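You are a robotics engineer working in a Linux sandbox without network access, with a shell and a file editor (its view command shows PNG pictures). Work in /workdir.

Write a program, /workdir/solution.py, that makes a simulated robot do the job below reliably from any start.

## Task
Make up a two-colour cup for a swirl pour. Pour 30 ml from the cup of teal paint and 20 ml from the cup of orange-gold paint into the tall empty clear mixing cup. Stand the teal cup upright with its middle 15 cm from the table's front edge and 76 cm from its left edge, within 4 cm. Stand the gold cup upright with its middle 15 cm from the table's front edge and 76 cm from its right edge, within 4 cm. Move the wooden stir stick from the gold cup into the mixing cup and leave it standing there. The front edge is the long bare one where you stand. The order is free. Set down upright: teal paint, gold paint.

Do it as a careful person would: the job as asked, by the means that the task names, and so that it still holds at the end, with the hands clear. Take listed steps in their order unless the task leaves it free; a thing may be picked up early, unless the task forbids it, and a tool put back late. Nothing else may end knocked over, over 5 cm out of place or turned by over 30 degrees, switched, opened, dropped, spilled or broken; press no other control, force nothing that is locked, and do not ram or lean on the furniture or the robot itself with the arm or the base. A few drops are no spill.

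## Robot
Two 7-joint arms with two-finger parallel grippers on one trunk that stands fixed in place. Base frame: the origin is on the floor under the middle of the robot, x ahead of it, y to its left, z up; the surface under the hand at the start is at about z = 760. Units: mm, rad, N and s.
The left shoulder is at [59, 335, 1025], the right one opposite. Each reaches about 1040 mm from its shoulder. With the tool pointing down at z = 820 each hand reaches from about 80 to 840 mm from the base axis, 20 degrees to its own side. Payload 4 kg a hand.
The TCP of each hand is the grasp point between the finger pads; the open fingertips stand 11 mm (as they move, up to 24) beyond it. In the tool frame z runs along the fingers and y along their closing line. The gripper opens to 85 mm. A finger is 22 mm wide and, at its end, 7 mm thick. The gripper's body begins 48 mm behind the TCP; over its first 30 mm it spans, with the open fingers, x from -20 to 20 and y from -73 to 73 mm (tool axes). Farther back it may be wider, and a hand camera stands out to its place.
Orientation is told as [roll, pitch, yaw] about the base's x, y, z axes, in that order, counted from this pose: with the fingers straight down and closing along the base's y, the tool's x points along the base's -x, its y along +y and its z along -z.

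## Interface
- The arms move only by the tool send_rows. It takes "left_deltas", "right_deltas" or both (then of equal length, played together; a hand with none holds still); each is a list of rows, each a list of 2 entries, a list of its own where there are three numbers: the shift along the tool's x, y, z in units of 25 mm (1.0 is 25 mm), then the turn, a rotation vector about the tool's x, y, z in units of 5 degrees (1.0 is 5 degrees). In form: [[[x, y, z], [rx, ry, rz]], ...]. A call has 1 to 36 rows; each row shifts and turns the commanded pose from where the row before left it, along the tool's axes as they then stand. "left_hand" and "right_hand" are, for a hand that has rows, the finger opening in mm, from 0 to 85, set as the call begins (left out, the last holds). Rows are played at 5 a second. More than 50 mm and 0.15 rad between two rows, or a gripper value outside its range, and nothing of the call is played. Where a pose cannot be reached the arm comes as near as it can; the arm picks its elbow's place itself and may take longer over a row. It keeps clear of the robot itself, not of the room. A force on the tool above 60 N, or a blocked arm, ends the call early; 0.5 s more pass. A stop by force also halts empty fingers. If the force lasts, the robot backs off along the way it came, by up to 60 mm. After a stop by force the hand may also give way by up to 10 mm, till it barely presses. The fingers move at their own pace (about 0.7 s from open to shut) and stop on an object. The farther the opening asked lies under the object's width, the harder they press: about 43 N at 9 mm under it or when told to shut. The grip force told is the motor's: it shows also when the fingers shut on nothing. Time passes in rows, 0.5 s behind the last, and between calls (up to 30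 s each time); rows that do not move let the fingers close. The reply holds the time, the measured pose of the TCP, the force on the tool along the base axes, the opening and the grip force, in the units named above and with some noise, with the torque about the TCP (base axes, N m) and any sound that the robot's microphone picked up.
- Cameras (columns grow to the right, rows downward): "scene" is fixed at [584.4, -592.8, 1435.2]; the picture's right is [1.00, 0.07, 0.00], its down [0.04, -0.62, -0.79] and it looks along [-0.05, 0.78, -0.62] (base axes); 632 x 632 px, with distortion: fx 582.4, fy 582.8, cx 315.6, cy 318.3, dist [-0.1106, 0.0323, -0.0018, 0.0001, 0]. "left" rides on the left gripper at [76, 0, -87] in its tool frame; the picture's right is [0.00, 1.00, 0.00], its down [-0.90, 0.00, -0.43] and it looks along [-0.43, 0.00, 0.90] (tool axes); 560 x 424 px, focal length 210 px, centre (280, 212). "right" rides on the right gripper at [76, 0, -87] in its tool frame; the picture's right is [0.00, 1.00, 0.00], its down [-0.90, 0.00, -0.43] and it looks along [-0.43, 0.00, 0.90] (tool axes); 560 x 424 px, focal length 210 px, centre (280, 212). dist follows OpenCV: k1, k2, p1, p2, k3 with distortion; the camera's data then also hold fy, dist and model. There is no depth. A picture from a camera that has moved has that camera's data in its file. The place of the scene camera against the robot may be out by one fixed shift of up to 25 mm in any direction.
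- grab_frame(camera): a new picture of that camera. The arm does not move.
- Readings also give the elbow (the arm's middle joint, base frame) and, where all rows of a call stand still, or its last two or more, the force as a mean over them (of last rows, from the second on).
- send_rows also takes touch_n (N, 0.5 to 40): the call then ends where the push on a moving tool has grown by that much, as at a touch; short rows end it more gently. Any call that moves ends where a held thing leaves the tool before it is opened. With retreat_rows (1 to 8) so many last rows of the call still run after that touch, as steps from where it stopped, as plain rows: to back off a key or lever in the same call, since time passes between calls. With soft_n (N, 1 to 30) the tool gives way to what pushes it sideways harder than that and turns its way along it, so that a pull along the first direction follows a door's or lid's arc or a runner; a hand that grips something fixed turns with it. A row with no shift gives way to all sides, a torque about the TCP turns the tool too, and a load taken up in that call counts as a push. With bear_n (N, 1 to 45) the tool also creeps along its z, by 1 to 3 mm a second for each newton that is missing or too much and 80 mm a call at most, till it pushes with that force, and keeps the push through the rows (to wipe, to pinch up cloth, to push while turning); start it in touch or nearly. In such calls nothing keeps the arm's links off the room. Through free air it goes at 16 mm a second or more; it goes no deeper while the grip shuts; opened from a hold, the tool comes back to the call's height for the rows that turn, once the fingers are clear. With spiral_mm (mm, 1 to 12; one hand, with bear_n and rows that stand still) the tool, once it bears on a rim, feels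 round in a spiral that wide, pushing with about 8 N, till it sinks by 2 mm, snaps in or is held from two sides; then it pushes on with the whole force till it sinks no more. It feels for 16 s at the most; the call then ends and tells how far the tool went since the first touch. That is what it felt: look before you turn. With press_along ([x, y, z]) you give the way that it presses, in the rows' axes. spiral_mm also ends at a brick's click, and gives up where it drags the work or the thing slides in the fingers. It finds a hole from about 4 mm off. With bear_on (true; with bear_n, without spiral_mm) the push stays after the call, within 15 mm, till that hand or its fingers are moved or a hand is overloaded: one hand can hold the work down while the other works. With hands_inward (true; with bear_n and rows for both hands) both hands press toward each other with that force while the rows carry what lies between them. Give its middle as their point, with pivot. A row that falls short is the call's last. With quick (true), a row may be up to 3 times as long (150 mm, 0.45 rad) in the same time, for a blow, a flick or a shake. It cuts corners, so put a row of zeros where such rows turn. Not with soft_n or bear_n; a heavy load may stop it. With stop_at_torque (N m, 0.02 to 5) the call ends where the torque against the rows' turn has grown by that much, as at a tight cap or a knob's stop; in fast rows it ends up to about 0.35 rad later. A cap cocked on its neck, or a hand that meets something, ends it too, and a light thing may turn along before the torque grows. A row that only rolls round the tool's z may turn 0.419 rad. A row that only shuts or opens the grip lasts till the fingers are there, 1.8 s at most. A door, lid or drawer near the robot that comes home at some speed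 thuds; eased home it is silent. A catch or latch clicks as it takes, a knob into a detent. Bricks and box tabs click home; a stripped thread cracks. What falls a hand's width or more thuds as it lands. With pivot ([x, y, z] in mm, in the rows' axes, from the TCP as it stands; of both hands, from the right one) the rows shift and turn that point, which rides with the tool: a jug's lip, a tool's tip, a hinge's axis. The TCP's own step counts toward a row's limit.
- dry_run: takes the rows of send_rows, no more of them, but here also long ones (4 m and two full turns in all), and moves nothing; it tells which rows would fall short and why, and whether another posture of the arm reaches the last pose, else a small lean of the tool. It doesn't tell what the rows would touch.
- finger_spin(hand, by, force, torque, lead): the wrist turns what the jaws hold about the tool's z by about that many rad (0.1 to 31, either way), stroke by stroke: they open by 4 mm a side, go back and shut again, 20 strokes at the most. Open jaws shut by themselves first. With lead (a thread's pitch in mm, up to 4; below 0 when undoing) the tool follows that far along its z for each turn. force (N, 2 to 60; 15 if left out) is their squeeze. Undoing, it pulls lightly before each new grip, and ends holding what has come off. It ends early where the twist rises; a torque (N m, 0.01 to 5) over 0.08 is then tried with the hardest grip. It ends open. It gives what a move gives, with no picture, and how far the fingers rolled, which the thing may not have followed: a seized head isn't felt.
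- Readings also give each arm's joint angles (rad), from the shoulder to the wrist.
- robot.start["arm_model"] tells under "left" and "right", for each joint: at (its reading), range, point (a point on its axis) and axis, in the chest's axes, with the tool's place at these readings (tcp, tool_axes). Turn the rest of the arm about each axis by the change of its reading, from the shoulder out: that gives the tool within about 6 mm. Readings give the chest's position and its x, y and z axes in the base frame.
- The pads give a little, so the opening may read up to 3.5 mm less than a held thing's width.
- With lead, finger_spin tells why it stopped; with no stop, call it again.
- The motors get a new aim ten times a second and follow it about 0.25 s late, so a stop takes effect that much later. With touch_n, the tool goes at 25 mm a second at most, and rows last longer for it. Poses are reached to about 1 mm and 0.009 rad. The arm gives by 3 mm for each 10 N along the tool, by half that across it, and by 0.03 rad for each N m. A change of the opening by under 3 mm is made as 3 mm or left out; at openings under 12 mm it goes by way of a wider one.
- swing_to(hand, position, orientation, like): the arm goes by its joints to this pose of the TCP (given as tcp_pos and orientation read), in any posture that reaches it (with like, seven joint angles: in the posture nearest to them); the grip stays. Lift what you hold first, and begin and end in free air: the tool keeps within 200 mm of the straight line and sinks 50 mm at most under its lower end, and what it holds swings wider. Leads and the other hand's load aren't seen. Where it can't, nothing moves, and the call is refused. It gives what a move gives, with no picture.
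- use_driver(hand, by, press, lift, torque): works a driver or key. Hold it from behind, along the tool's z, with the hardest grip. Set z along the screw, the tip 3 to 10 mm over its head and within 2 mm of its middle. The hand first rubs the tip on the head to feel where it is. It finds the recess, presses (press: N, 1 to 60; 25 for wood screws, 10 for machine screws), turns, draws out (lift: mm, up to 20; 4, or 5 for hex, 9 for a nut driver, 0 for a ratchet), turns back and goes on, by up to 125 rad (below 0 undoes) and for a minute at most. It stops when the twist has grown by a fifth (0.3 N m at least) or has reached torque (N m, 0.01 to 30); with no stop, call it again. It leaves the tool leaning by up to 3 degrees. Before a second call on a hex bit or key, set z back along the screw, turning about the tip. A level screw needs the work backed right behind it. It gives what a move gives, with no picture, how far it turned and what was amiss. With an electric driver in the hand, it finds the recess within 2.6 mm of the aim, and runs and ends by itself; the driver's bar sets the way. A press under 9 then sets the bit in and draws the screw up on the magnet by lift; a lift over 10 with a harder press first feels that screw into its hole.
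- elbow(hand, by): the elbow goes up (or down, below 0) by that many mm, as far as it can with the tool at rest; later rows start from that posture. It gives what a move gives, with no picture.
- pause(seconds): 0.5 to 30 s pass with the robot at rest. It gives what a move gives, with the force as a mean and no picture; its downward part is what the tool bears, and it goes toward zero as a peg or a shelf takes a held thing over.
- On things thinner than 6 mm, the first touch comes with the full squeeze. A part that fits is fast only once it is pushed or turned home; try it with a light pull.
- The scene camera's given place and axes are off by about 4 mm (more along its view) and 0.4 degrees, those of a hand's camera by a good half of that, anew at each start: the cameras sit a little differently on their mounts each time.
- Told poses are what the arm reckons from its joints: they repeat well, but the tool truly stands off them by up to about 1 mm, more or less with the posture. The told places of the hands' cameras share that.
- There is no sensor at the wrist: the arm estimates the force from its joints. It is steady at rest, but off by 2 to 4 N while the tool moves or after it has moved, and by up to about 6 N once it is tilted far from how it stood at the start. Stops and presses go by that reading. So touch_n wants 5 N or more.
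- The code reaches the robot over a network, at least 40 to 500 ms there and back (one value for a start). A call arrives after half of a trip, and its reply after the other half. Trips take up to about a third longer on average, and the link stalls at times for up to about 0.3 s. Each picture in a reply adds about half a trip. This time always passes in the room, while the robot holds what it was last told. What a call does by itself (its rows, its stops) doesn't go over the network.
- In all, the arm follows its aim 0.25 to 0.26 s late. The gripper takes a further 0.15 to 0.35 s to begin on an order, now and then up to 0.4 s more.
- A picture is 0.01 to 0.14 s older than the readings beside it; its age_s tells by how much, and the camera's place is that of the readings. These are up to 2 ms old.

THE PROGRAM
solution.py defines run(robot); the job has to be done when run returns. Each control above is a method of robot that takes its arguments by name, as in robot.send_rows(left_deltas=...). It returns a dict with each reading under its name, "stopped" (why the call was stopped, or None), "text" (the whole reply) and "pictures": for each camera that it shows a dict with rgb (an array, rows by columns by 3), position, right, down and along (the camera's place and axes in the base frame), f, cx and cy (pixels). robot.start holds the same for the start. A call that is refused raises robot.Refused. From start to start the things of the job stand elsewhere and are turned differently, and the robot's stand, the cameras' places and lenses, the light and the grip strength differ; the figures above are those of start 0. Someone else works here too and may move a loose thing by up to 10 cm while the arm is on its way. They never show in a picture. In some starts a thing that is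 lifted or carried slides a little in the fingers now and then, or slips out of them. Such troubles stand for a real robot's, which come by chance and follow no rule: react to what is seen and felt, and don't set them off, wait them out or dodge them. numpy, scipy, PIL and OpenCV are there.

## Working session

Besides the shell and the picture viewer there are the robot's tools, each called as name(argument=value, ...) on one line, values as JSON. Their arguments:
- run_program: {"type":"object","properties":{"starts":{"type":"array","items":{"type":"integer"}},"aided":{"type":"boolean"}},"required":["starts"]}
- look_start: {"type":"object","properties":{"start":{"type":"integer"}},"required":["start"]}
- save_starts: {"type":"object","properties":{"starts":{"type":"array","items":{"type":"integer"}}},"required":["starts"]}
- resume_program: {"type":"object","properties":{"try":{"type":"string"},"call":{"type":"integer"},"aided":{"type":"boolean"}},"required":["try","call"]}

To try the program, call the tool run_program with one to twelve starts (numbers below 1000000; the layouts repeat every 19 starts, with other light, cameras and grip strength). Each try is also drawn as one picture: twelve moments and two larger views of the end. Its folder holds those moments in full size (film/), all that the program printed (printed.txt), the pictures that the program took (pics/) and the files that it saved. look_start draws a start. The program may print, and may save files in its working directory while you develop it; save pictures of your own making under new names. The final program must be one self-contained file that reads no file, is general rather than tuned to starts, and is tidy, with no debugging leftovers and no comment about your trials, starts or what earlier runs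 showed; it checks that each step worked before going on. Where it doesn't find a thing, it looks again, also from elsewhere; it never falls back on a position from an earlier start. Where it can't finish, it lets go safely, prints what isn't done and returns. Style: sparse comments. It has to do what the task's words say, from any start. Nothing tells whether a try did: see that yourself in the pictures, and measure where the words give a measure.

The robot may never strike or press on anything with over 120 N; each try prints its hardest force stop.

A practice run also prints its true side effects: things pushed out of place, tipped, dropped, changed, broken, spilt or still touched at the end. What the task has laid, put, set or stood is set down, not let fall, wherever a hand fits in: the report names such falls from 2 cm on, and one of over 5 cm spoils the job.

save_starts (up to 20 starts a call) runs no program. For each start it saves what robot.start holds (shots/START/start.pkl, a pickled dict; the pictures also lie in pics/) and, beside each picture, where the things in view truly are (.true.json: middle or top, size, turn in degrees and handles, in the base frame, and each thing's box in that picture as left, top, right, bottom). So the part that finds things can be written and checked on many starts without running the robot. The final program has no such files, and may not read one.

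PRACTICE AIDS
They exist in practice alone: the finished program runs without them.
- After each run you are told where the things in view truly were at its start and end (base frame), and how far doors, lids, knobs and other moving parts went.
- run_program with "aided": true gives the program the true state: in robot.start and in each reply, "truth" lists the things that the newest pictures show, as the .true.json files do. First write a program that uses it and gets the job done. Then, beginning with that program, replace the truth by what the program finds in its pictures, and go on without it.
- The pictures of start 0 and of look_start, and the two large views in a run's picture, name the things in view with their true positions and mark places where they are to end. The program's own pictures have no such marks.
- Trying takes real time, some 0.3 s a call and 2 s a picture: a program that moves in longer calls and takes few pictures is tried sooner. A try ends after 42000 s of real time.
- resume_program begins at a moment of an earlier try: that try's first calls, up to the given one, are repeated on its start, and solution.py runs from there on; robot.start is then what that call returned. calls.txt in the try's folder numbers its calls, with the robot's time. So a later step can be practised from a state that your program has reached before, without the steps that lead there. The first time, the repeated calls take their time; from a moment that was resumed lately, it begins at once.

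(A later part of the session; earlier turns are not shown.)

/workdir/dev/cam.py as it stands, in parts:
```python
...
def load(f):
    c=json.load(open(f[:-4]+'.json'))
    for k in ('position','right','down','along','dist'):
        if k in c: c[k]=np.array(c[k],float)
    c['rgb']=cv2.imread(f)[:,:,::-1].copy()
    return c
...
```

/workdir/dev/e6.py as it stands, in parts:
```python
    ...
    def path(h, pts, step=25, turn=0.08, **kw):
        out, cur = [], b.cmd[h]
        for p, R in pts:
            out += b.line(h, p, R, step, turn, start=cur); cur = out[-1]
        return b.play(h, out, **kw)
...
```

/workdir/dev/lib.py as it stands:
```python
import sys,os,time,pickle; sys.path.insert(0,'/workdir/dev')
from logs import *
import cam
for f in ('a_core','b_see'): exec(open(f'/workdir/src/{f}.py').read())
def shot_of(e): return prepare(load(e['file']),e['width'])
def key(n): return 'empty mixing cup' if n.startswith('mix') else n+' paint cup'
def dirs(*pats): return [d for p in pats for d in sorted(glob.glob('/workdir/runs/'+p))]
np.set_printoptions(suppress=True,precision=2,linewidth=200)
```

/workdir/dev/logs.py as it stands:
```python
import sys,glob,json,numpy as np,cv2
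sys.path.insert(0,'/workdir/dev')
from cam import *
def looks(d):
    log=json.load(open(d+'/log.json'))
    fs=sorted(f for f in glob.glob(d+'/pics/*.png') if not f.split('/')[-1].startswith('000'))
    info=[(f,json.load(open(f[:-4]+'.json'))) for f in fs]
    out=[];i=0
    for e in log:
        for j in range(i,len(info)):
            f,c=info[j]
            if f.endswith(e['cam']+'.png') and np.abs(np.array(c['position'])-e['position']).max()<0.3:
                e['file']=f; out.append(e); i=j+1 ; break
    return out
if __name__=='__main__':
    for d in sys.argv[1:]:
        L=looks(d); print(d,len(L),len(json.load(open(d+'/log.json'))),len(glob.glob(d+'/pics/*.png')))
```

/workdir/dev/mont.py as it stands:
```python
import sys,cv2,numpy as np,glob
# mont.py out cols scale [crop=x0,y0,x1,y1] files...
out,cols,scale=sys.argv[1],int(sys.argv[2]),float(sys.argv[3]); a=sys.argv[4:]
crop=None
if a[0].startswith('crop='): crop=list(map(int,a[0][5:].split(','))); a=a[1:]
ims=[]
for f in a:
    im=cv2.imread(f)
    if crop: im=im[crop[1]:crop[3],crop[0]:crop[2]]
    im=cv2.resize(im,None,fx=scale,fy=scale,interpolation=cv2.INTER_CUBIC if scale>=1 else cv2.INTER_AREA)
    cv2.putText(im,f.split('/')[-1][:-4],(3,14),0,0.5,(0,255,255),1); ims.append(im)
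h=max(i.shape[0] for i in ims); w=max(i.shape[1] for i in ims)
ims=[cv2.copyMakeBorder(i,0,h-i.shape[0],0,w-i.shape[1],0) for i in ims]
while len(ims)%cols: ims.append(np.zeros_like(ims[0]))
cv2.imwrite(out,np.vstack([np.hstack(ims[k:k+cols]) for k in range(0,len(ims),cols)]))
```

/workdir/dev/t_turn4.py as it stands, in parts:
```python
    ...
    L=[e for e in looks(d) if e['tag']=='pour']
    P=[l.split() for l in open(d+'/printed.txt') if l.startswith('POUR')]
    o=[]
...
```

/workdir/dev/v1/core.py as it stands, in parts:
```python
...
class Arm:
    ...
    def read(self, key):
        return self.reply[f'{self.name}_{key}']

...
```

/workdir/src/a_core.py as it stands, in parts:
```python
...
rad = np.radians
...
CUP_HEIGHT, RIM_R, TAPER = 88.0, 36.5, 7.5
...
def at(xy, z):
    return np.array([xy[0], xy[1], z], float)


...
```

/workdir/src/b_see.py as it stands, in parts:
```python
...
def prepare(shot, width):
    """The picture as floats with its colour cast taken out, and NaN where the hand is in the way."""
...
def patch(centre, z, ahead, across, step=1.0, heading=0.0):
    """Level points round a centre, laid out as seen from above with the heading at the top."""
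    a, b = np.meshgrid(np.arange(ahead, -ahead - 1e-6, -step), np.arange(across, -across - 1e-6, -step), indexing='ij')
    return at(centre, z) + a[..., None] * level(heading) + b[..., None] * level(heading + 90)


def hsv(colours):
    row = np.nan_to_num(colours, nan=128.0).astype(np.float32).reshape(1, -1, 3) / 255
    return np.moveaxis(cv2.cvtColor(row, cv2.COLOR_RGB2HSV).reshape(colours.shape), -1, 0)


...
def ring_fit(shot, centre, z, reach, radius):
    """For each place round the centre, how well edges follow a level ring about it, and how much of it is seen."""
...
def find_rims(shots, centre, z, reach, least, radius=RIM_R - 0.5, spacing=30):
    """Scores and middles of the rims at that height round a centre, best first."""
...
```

View /workdir/dev/a.png

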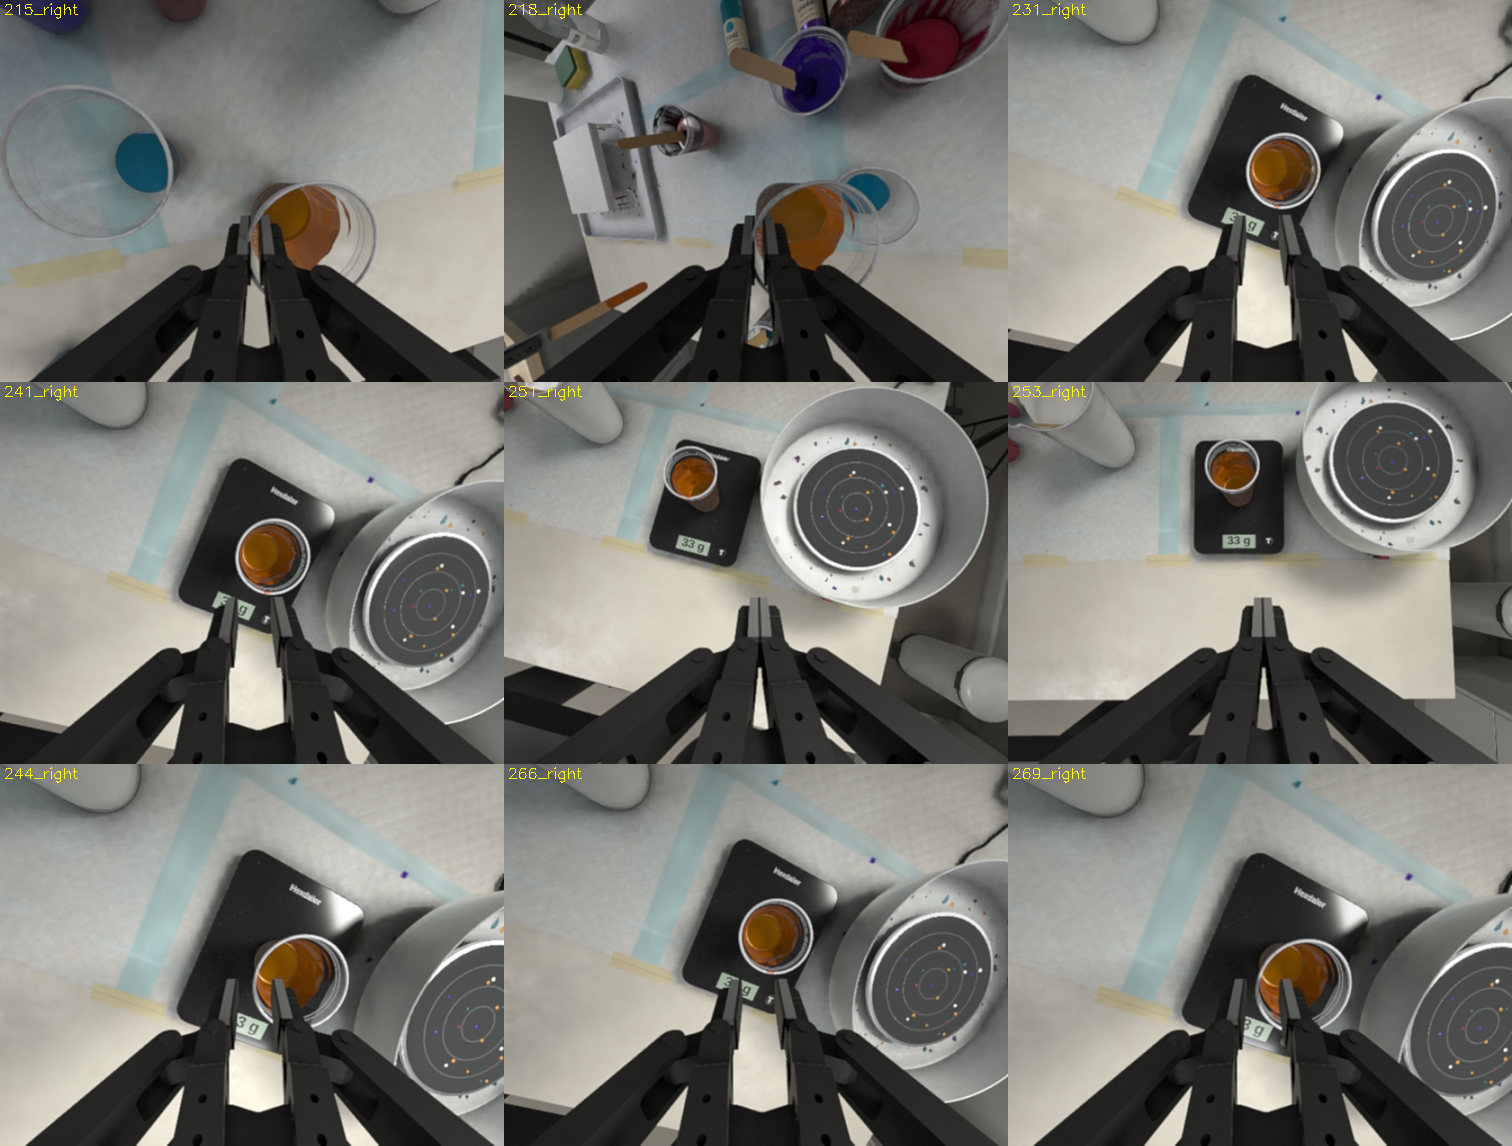

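```bash
cd /workdir; cat > dev/t_5000.py <<'E'
exec(open('/workdir/dev/lib.py').read())
P='/workdir/runs/030_start5000/pics/'
for n in (231,241,244,266,269):
    s=prepare(load(P+f'{n}_right.png'),22)
    print(n,s['position'],[(round(float(a),2),b) for a,b in find_rims([s],np.array([685.,-495]),868,45,0.2,spacing=4)[:4]])
E
python3 dev/t_5000.py; grep -n "def load" -A8 dev/logs.py dev/cam.py | head -30
```

```text
231 [ 669.9 -451.4 1060. ] [(0.92, array([ 680., -502.])), (0.27, array([ 714., -454.]))]
241 [ 676.6 -453.1 1059.5] [(0.93, array([ 681., -502.])), (0.93, array([ 676., -500.])), (0.29, array([ 717., -455.])), (0.23, array([ 640., -456.]))]
244 [ 697.2 -431.6 1005.2] [(0.8, array([ 681., -506.])), (0.3, array([ 720., -451.])), (0.22, array([ 677., -458.])), (0.22, array([ 644., -451.]))]
266 [ 674.5 -453.5 1060.3] [(0.93, array([ 680., -502.])), (0.27, array([ 715., -453.]))]
269 [ 702.2 -433.1 1005.4] [(0.77, array([ 681., -505.])), (0.31, array([ 723., -452.]))]
dev/cam.py:2:def load(f):
dev/cam.py-3-    c=json.load(open(f[:-4]+'.json'))
dev/cam.py-4-    for k in ('position','right','down','along','dist'):
dev/cam.py-5-        if k in c: c[k]=np.array(c[k],float)
dev/cam.py-6-    c['rgb']=cv2.imread(f)[:,:,::-1].copy()
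dev/cam.py-7-    return c
dev/cam.py-8-def project(c,P):
dev/cam.py-9-    q=np.asarray(P,float)-c['position']
dev/cam.py-10-    z=q@c['along']; x=q@c['right']/z; y=q@c['down']/z
```

```bash
cd /workdir; cat dev/lv.py | head -50; python3 - <<'E'
import cv2,glob,numpy as np
ims=[]
for d in sorted(glob.glob('/workdir/runs/030_*')):
    f=sorted(glob.glob(d+'/film/*.png'))[-1]; im=cv2.imread(f); print(d[-4:],im.shape,end='; ')
    h,w=im.shape[:2]; im=cv2.resize(im,(420,int(420*h/w))); cv2.putText(im,d[-4:],(4,18),0,0.6,(0,255,255),2); ims.append(im)
h=max(i.shape[0] for i in ims); ims=[cv2.copyMakeBorder(i,0,h-i.shape[0],0,0,0) for i in ims]
cv2.imwrite('/workdir/dev/a.png',np.vstack([np.hstack(ims[k:k+4]) for k in range(0,12,4)]))
E
```

```text
import sys; sys.path.insert(0,'dev')
from logs import *
W={'116':{'teal':[76,66,60]},'14':{'teal':[87,54,52],'gold':[54,49,39]},'217':{'teal':[79,74,65],'gold':[72]},'5':{'teal':[68,57,47]},'9':{'teal':[69,64,56],'gold':[69]}}
def samples():
    out=[]
    for s,w in W.items():
        n={'teal':0,'gold':0}
        for e in looks('runs/013_start'+s):
            col=e['tag'][:4]
            if e['tag'].endswith('on scale') and col in w and n[col]<len(w[col]):
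                out.append((s,col,w[col][n[col]],e)); n[col]+=1
    return out
def unwrap(c,centre,span=80,h0=5,h1=60,s=5,rin=(22.7,0.133)):
    d=np.array(centre[:2])-c['position'][:2]; a0=np.arctan2(d[1],d[0])
    a,h=np.meshgrid(a0+np.radians(np.arange(span,-span,-0.8)),np.arange(h1,h0,-1/s))
    r=rin[0]+rin[1]*h
    P=np.stack([centre[0]+r*np.cos(a),centre[1]+r*np.sin(a),centre[2]-44+h],-1)
    uv=project(c,P).astype(np.float32)
    return cv2.remap(c['rgb'],uv[...,0],uv[...,1],cv2.INTER_CUBIC)
if __name__=='__main__':
    ims=[];raw=[]
    for s,col,g,e in sorted(samples(),key=lambda x:(x[1],x[2])):
        c=load(e['file']); cen=e['truth'][col+' paint cup']['centre']
        im=unwrap(c,cen)[:,:,::-1].copy()
        for h in range(10,60,10): cv2.putText(im,str(h),(0,int((60-h)*5)+4),0,.35,(255,255,255))
        cv2.putText(im,f'{s} {g}g',(60,16),0,.55,(0,255,255),2); ims.append(im)
        u,v=project(c,np.array(cen)+[0,0,30]).astype(int)
        r=cv2.resize(c['rgb'][max(v-70,0):v+80,u-80:u+80,::-1],(240,225),interpolation=cv2.INTER_CUBIC); cv2.putText(r,f'{s} {g}g',(60,16),0,.55,(0,255,255),2); raw.append(r)
    cv2.imwrite('dev/a.png',grid(ims,6)); cv2.imwrite('dev/b.png',grid(raw,6))
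4998 (400, 640, 3); 4999 (400, 640, 3); 5000 (400, 640, 3); 5001 (400, 640, 3); 5002 (400, 640, 3); 5003 (400, 640, 3); 5004 (400, 640, 3); 5005 (400, 640, 3); 5006 (400, 640, 3); 5007 (400, 640, 3); 5011 (400, 640, 3); 5014 (400, 640, 3); 
```

View /workdir/dev/a.png

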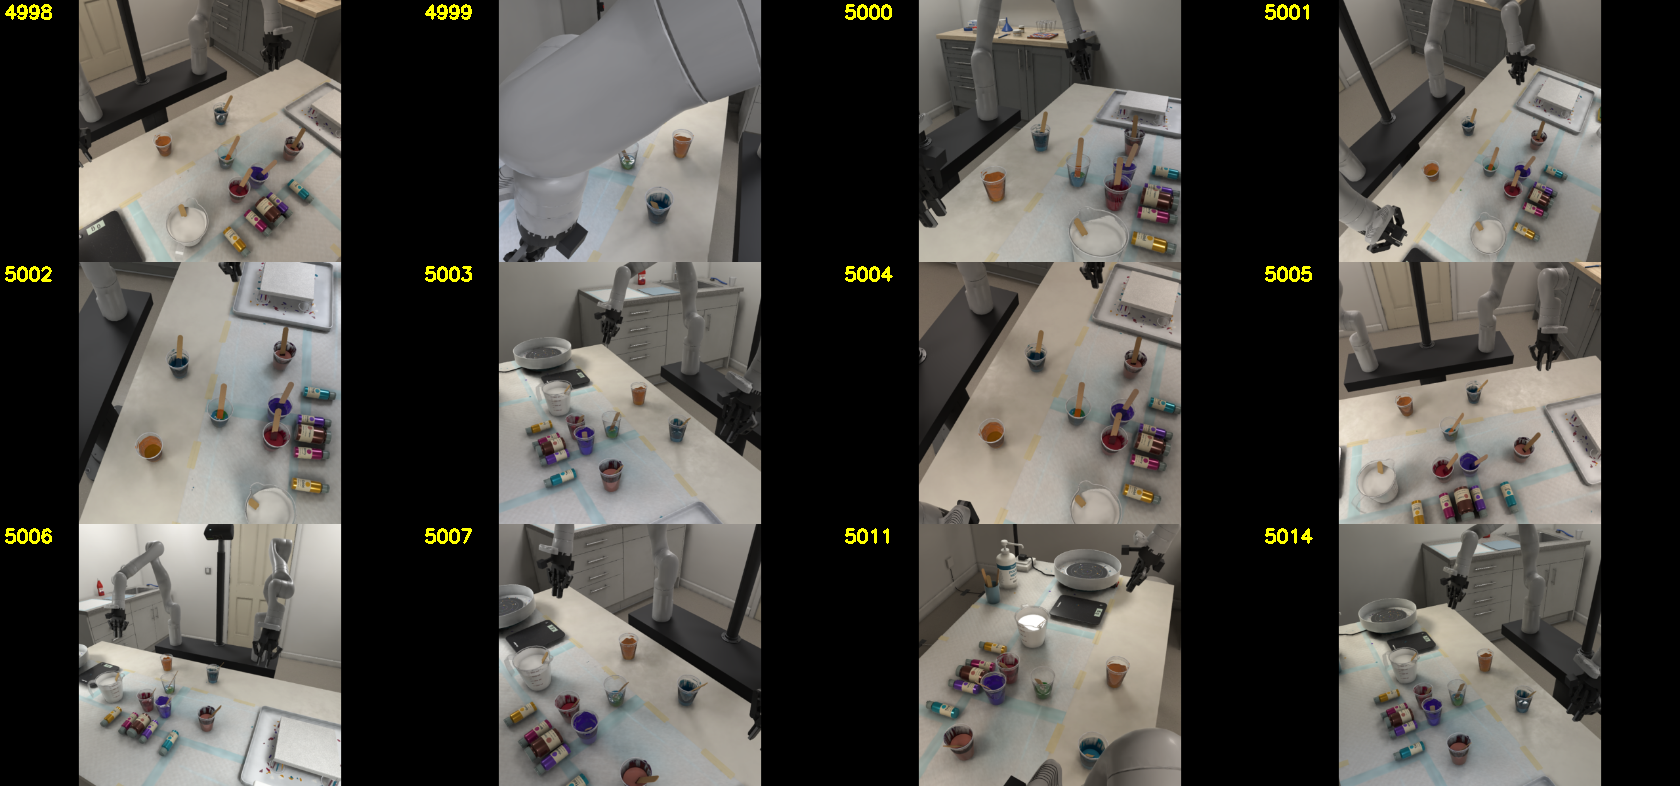

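```bash
cd /workdir; grep -il "densit\|1\.1\b" dev/*.py | tr '\n' ' '; echo; head -40 dev/t_v.py; python3 - <<'E'
import numpy as np
R={4998:((467,0),(490,152),(490,-146)),4999:((367,-50),(395,102),(392,-193)),5000:((417,0),(443,151),(442,-146)),5001:((367,0),(392,152),(395,-145)),5002:((367,-50),(390,99),(390,-196)),5003:((467,0),(493,150),(491,-149)),5004:((367,-50),(402,112),(394,-193)),5005:((417,0),(444,156),(443,-146)),5006:((417,0),(449,152),(442,-152)),5007:((367,-50),(400,103),(393,-196)),5011:((467,0),(495,156),(495,-146)),5014:((468,50),(495,202),(491,-97))}
for s,(f,t,g) in R.items():
    f=np.array(f,float); print(s,np.linalg.norm(t-(f+[23,150])).round(),np.linalg.norm(g-(f+[23,-150])).round(),end=' | ')
E
P=runs/030_start5000/pics; python3 dev/mont.py dev/b.png 3 1.0 $P/093_right.png $P/215_right.png $P/283_left.png $P/291_left.png runs/030_start5005/pics/26*_left.png
```

```text
dev/sol_026.py 
exec(open('/workdir/dev/lib.py').read())
ims=[]
for d,k in (('026_start4006',0),('026_start4010',1),('026_start4006',4),('026_start55',4)):
    L=[e for e in looks('runs/'+d) if e['tag']=='pour']
    for e in L[4*k:4*k+4]:
        im=(np.nan_to_num(shot_of(e)['rgb'])).clip(0,255).astype(np.uint8)[165:315,275:435,::-1]
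        ims.append(cv2.resize(im,None,fx=2,fy=2,interpolation=cv2.INTER_CUBIC))
cv2.imwrite('dev/a.png',grid(ims,4))
4998 2.0 4.0 | 4999 5.0 7.0 | 5000 3.0 4.0 | 5001 3.0 7.0 | 5002 1.0 4.0 | 5003 3.0 1.0 | 5004 17.0 8.0 | 5005 7.0 5.0 | 5006 9.0 3.0 | 5007 10.0 5.0 | 5011 8.0 6.0 | 5014 4.0 3.0 | 
```

View /workdir/dev/b.png

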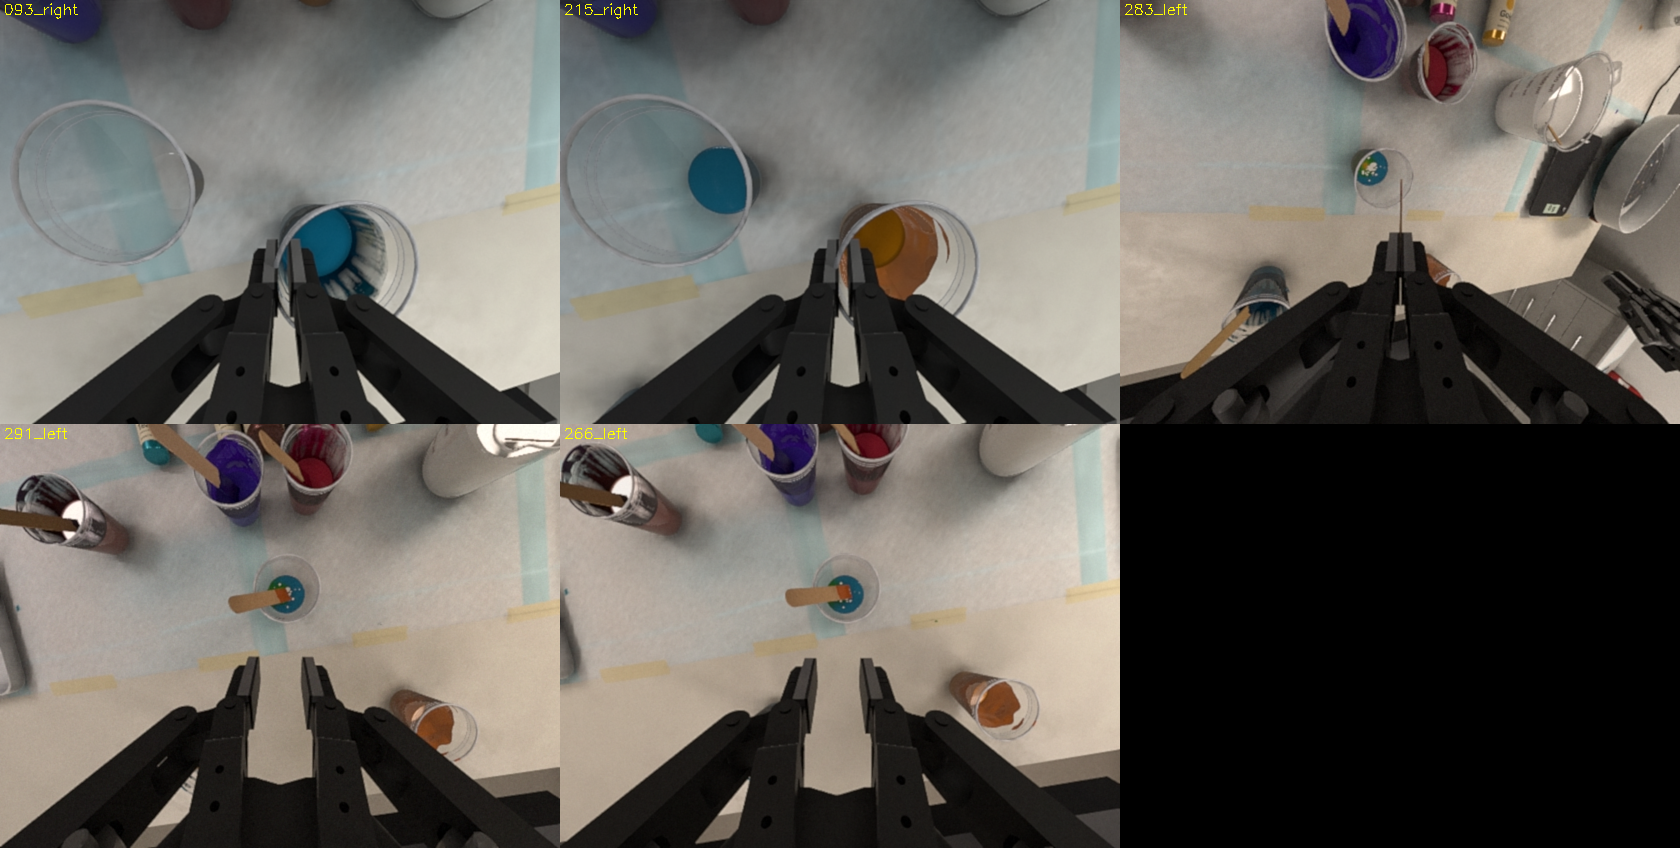

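```bash
cd /workdir; cat > dev/t_level.py <<'E'
exec(open('/workdir/dev/lib.py').read())
import re
from scipy.optimize import least_squares
MIX={4998:(691,19),4999:(551,-65),5000:(642,15),5001:(597,10),5002:(557,-46),5003:(702,13),5004:(599,-31),5005:(614,17),5006:(624,-18),5007:(577,-47),5011:(698,-17),5014:(702,52)}
def peak(s,c,z,r):
    f=ring_fit(s,c,z,8,r)[0]; i,j=np.unravel_index(f.argmax(),f.shape)
    w=(f-0.9*f.max()).clip(0); P=patch(c,z,8,8)[...,:2]
    return (P*w[...,None]).sum((0,1))/w.sum()
for st,c in MIX.items():
    d=f'/workdir/runs/030_start{st}'; g=re.findall(r'\((\d+) g before, (\d+)',open(d+'/printed.txt').read()); grams=int(g[0][0])-int(g[0][1])
    s=prepare(load(d+'/pics/215_right.png'),6); c=np.array(c,float)
    rim=peak(s,c,849,36)
    hue,sat,val=hsv(s['rgb']); m=((185<hue)&(hue<215)&(sat>0.55)).astype(np.uint8)
    n,lab,stt,cen=cv2.connectedComponentsWithStats(m)
    q=at(c,780)-s['position']; uv=np.array([s['cx']+s['f']*(q@s['right'])/(q@s['along']),s['cy']+s['f']*(q@s['down'])/(q@s['along'])])
    k=1+np.argmin(np.linalg.norm(cen[1:]-uv,axis=1)+1e3*(stt[1:,4]<300))
    big=cv2.resize((lab==k).astype(np.float32),None,fx=4,fy=4,interpolation=cv2.INTER_LINEAR)>0.5
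    ct=max(cv2.findContours(big.astype(np.uint8),cv2.RETR_EXTERNAL,cv2.CHAIN_APPROX_NONE)[0],key=len)[:,0]/4-0.375
    ct=ct[ct[:,0]<np.percentile(ct[:,0],62)]
    rays=s['along']+np.outer((ct[:,0]-s['cx'])/s['f'],s['right'])+np.outer((ct[:,1]-s['cy'])/s['f'],s['down'])
    def res(x):
        P=s['position']+rays*((x[0]-s['position'][2])/rays[:,2:3]); return np.linalg.norm(P[:,:2]-rim,axis=1)-x[1]
    r=least_squares(res,[780,25],loss='soft_l1',f_scale=0.3); z,rad_=r.x
    for floor in (763.,):
        h=z-floor; r0=rad_-h*np.tan(rad(TAPER)); V=np.pi*h*(r0*r0+r0*rad_+rad_*rad_)/3e3
    print(st,grams,'g  level z %.1f radius %.1f  volume %.1f'%(z,rad_,V),'rim off',(rim-c).round(1),'rms %.2f'%np.std(r.fun))
E
python3 dev/t_level.py; head -30 dev/t_cal.py
```

```text
exec(open('/workdir/dev/lib.py').read())
def axis(shots,r0,r1):
    bright=np.max([s['rgb'].mean(2)/np.percentile(s['rgb'],90) for s in shots],0)[r0:r1]
    strip=np.clip(bright,.5,.65)
    cost=[np.abs((w:=strip[:,120+k:440])-w[:,::-1]).sum() if k>=0 else np.abs((w:=strip[:,120:440+k])-w[:,::-1]).sum() for k in range(-30,31)]
    return (np.argmin(cost)-30)/2,bright
ims=[]
for d in dirs('020_*','018_start14','018_start3'):
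    L=looks(d)
    for camn in('left','right'):
        sh=[load(e['file']) for e in L if e['cam']==camn and e['width']>84 and e['tag'] in('corner','scale','survey','rest')]
        a,b=axis(sh,252,280); ims.append(np.clip(axis(sh,230,424)[1][:,100:460]*255,0,255).astype(np.uint8))
        errs=[]
        for e in L:
            t=e['tag'].split(' ',1)
            if e['cam']!=camn or t[-1] not in('high','low','put'): continue
            c=np.array(e['truth'][key(t[0])]['centre']); s=shot_of(e); R=9
            fit,seen=rim_map(s,c[:2],c[2]+44,R); sc=fit/np.maximum(seen,.6)
            i=np.unravel_index(sc.argmax(),sc.shape); P=patch(c[:2],0,R,R,1.0)[i][:2]-c[:2]
            r=unit(s['right'][:2]); errs.append((P@r,P@[-r[1],r[0]]))
        errs=np.array(errs); print(d[-8:],camn,'px',a,'mm %.1f'%(a*125/210),'err',errs.mean(0).round(1),errs.std(0).round(1),len(errs), s['cx'],s['f'])
cv2.imwrite('dev/a.png',grid(ims[:8],4))Traceback (most recent call last):
  File "/workdir/dev/t_level.py", line 11, in <module>
    s=prepare(load(d+'/pics/215_right.png'),6); c=np.array(c,float)
              ~~~~^^^^^^^^^^^^^^^^^^^^^^^^^
  File "/workdir/dev/cam.py", line 3, in load
    c=json.load(open(f[:-4]+'.json'))
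                ~~~~^^^^^^^^^^^^^^^^
FileNotFoundError: [Errno 2] No such file or directory: '/workdir/runs/030_start4998/pics/215_right.json'
```

```bash
cd /workdir; for s in 4998 4999 5001 5014; do ls runs/030_start$s/pics | grep right.png | sed -n '30,42p' | tr '\n' ' '; echo; done
python3 - <<'E'
s=open('/workdir/dev/t_level.py').read()
s=s.replace("s=prepare(load(d+'/pics/215_right.png'),6)","s=prepare(load(sorted(glob.glob(d+'/pics/*_right.png'))[IDX]),6)").replace("def peak","IDX=[os.path.basename(f) for f in sorted(glob.glob('/workdir/runs/030_start5000/pics/*_right.png'))].index('215_right.png')\ndef peak")
open('/workdir/dev/t_level.py','w').write(s)
E
python3 dev/t_level.py
```

```text
200_right.png 201_right.png 202_right.png 207_right.png 210_right.png 216_right.png 219_right.png 232_right.png 235_right.png 236_right.png 237_right.png 242_right.png 245_right.png 
200_right.png 201_right.png 202_right.png 207_right.png 210_right.png 216_right.png 219_right.png 232_right.png 235_right.png 236_right.png 237_right.png 242_right.png 245_right.png 
199_right.png 200_right.png 201_right.png 206_right.png 209_right.png 215_right.png 218_right.png 231_right.png 234_right.png 235_right.png 236_right.png 241_right.png 244_right.png 
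200_right.png 201_right.png 202_right.png 207_right.png 210_right.png 216_right.png 219_right.png 232_right.png 235_right.png 236_right.png 237_right.png 242_right.png 245_right.png 
4998 35 g  level z 779.5 radius 24.1  volume 27.6 rim off [-1.5 -0.4] rms 0.48
4999 33 g  level z 779.2 radius 24.2  volume 27.1 rim off [-2.4 -2.5] rms 0.71
5000 33 g  level z 785.3 radius 23.3  volume 33.5 rim off [-1.   0.9] rms 1.39
5001 31 g  level z 779.4 radius 24.4  volume 28.0 rim off [-0.7 -3.5] rms 0.52
5002 33 g  level z 777.5 radius 25.5  volume 27.4 rim off [1.6 0.6] rms 0.53
5003 34 g  level z 782.6 radius 24.1  volume 32.1 rim off [-0.5 -2.9] rms 0.39
5004 32 g  level z 780.4 radius 24.1  volume 28.8 rim off [1.4 0.8] rms 0.52
5005 33 g  level z 778.7 radius 24.7  volume 27.6 rim off [1.7 1.6] rms 0.68
5006 32 g  level z 778.9 radius 24.6  volume 27.7 rim off [1.5 0.5] rms 0.61
5007 33 g  level z 777.2 radius 24.6  volume 25.0 rim off [-0.4  2.4] rms 0.67
5011 33 g  level z 783.9 radius 23.6  volume 32.5 rim off [-0.6 -0.4] rms 0.28
5014 34 g  level z 777.6 radius 25.5  volume 27.7 rim off [-0.6  0.4] rms 0.39
```

```bash
cd /workdir; cmp solution.py runs/030_start5000/solution.py && echo same
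```

```text
same
```

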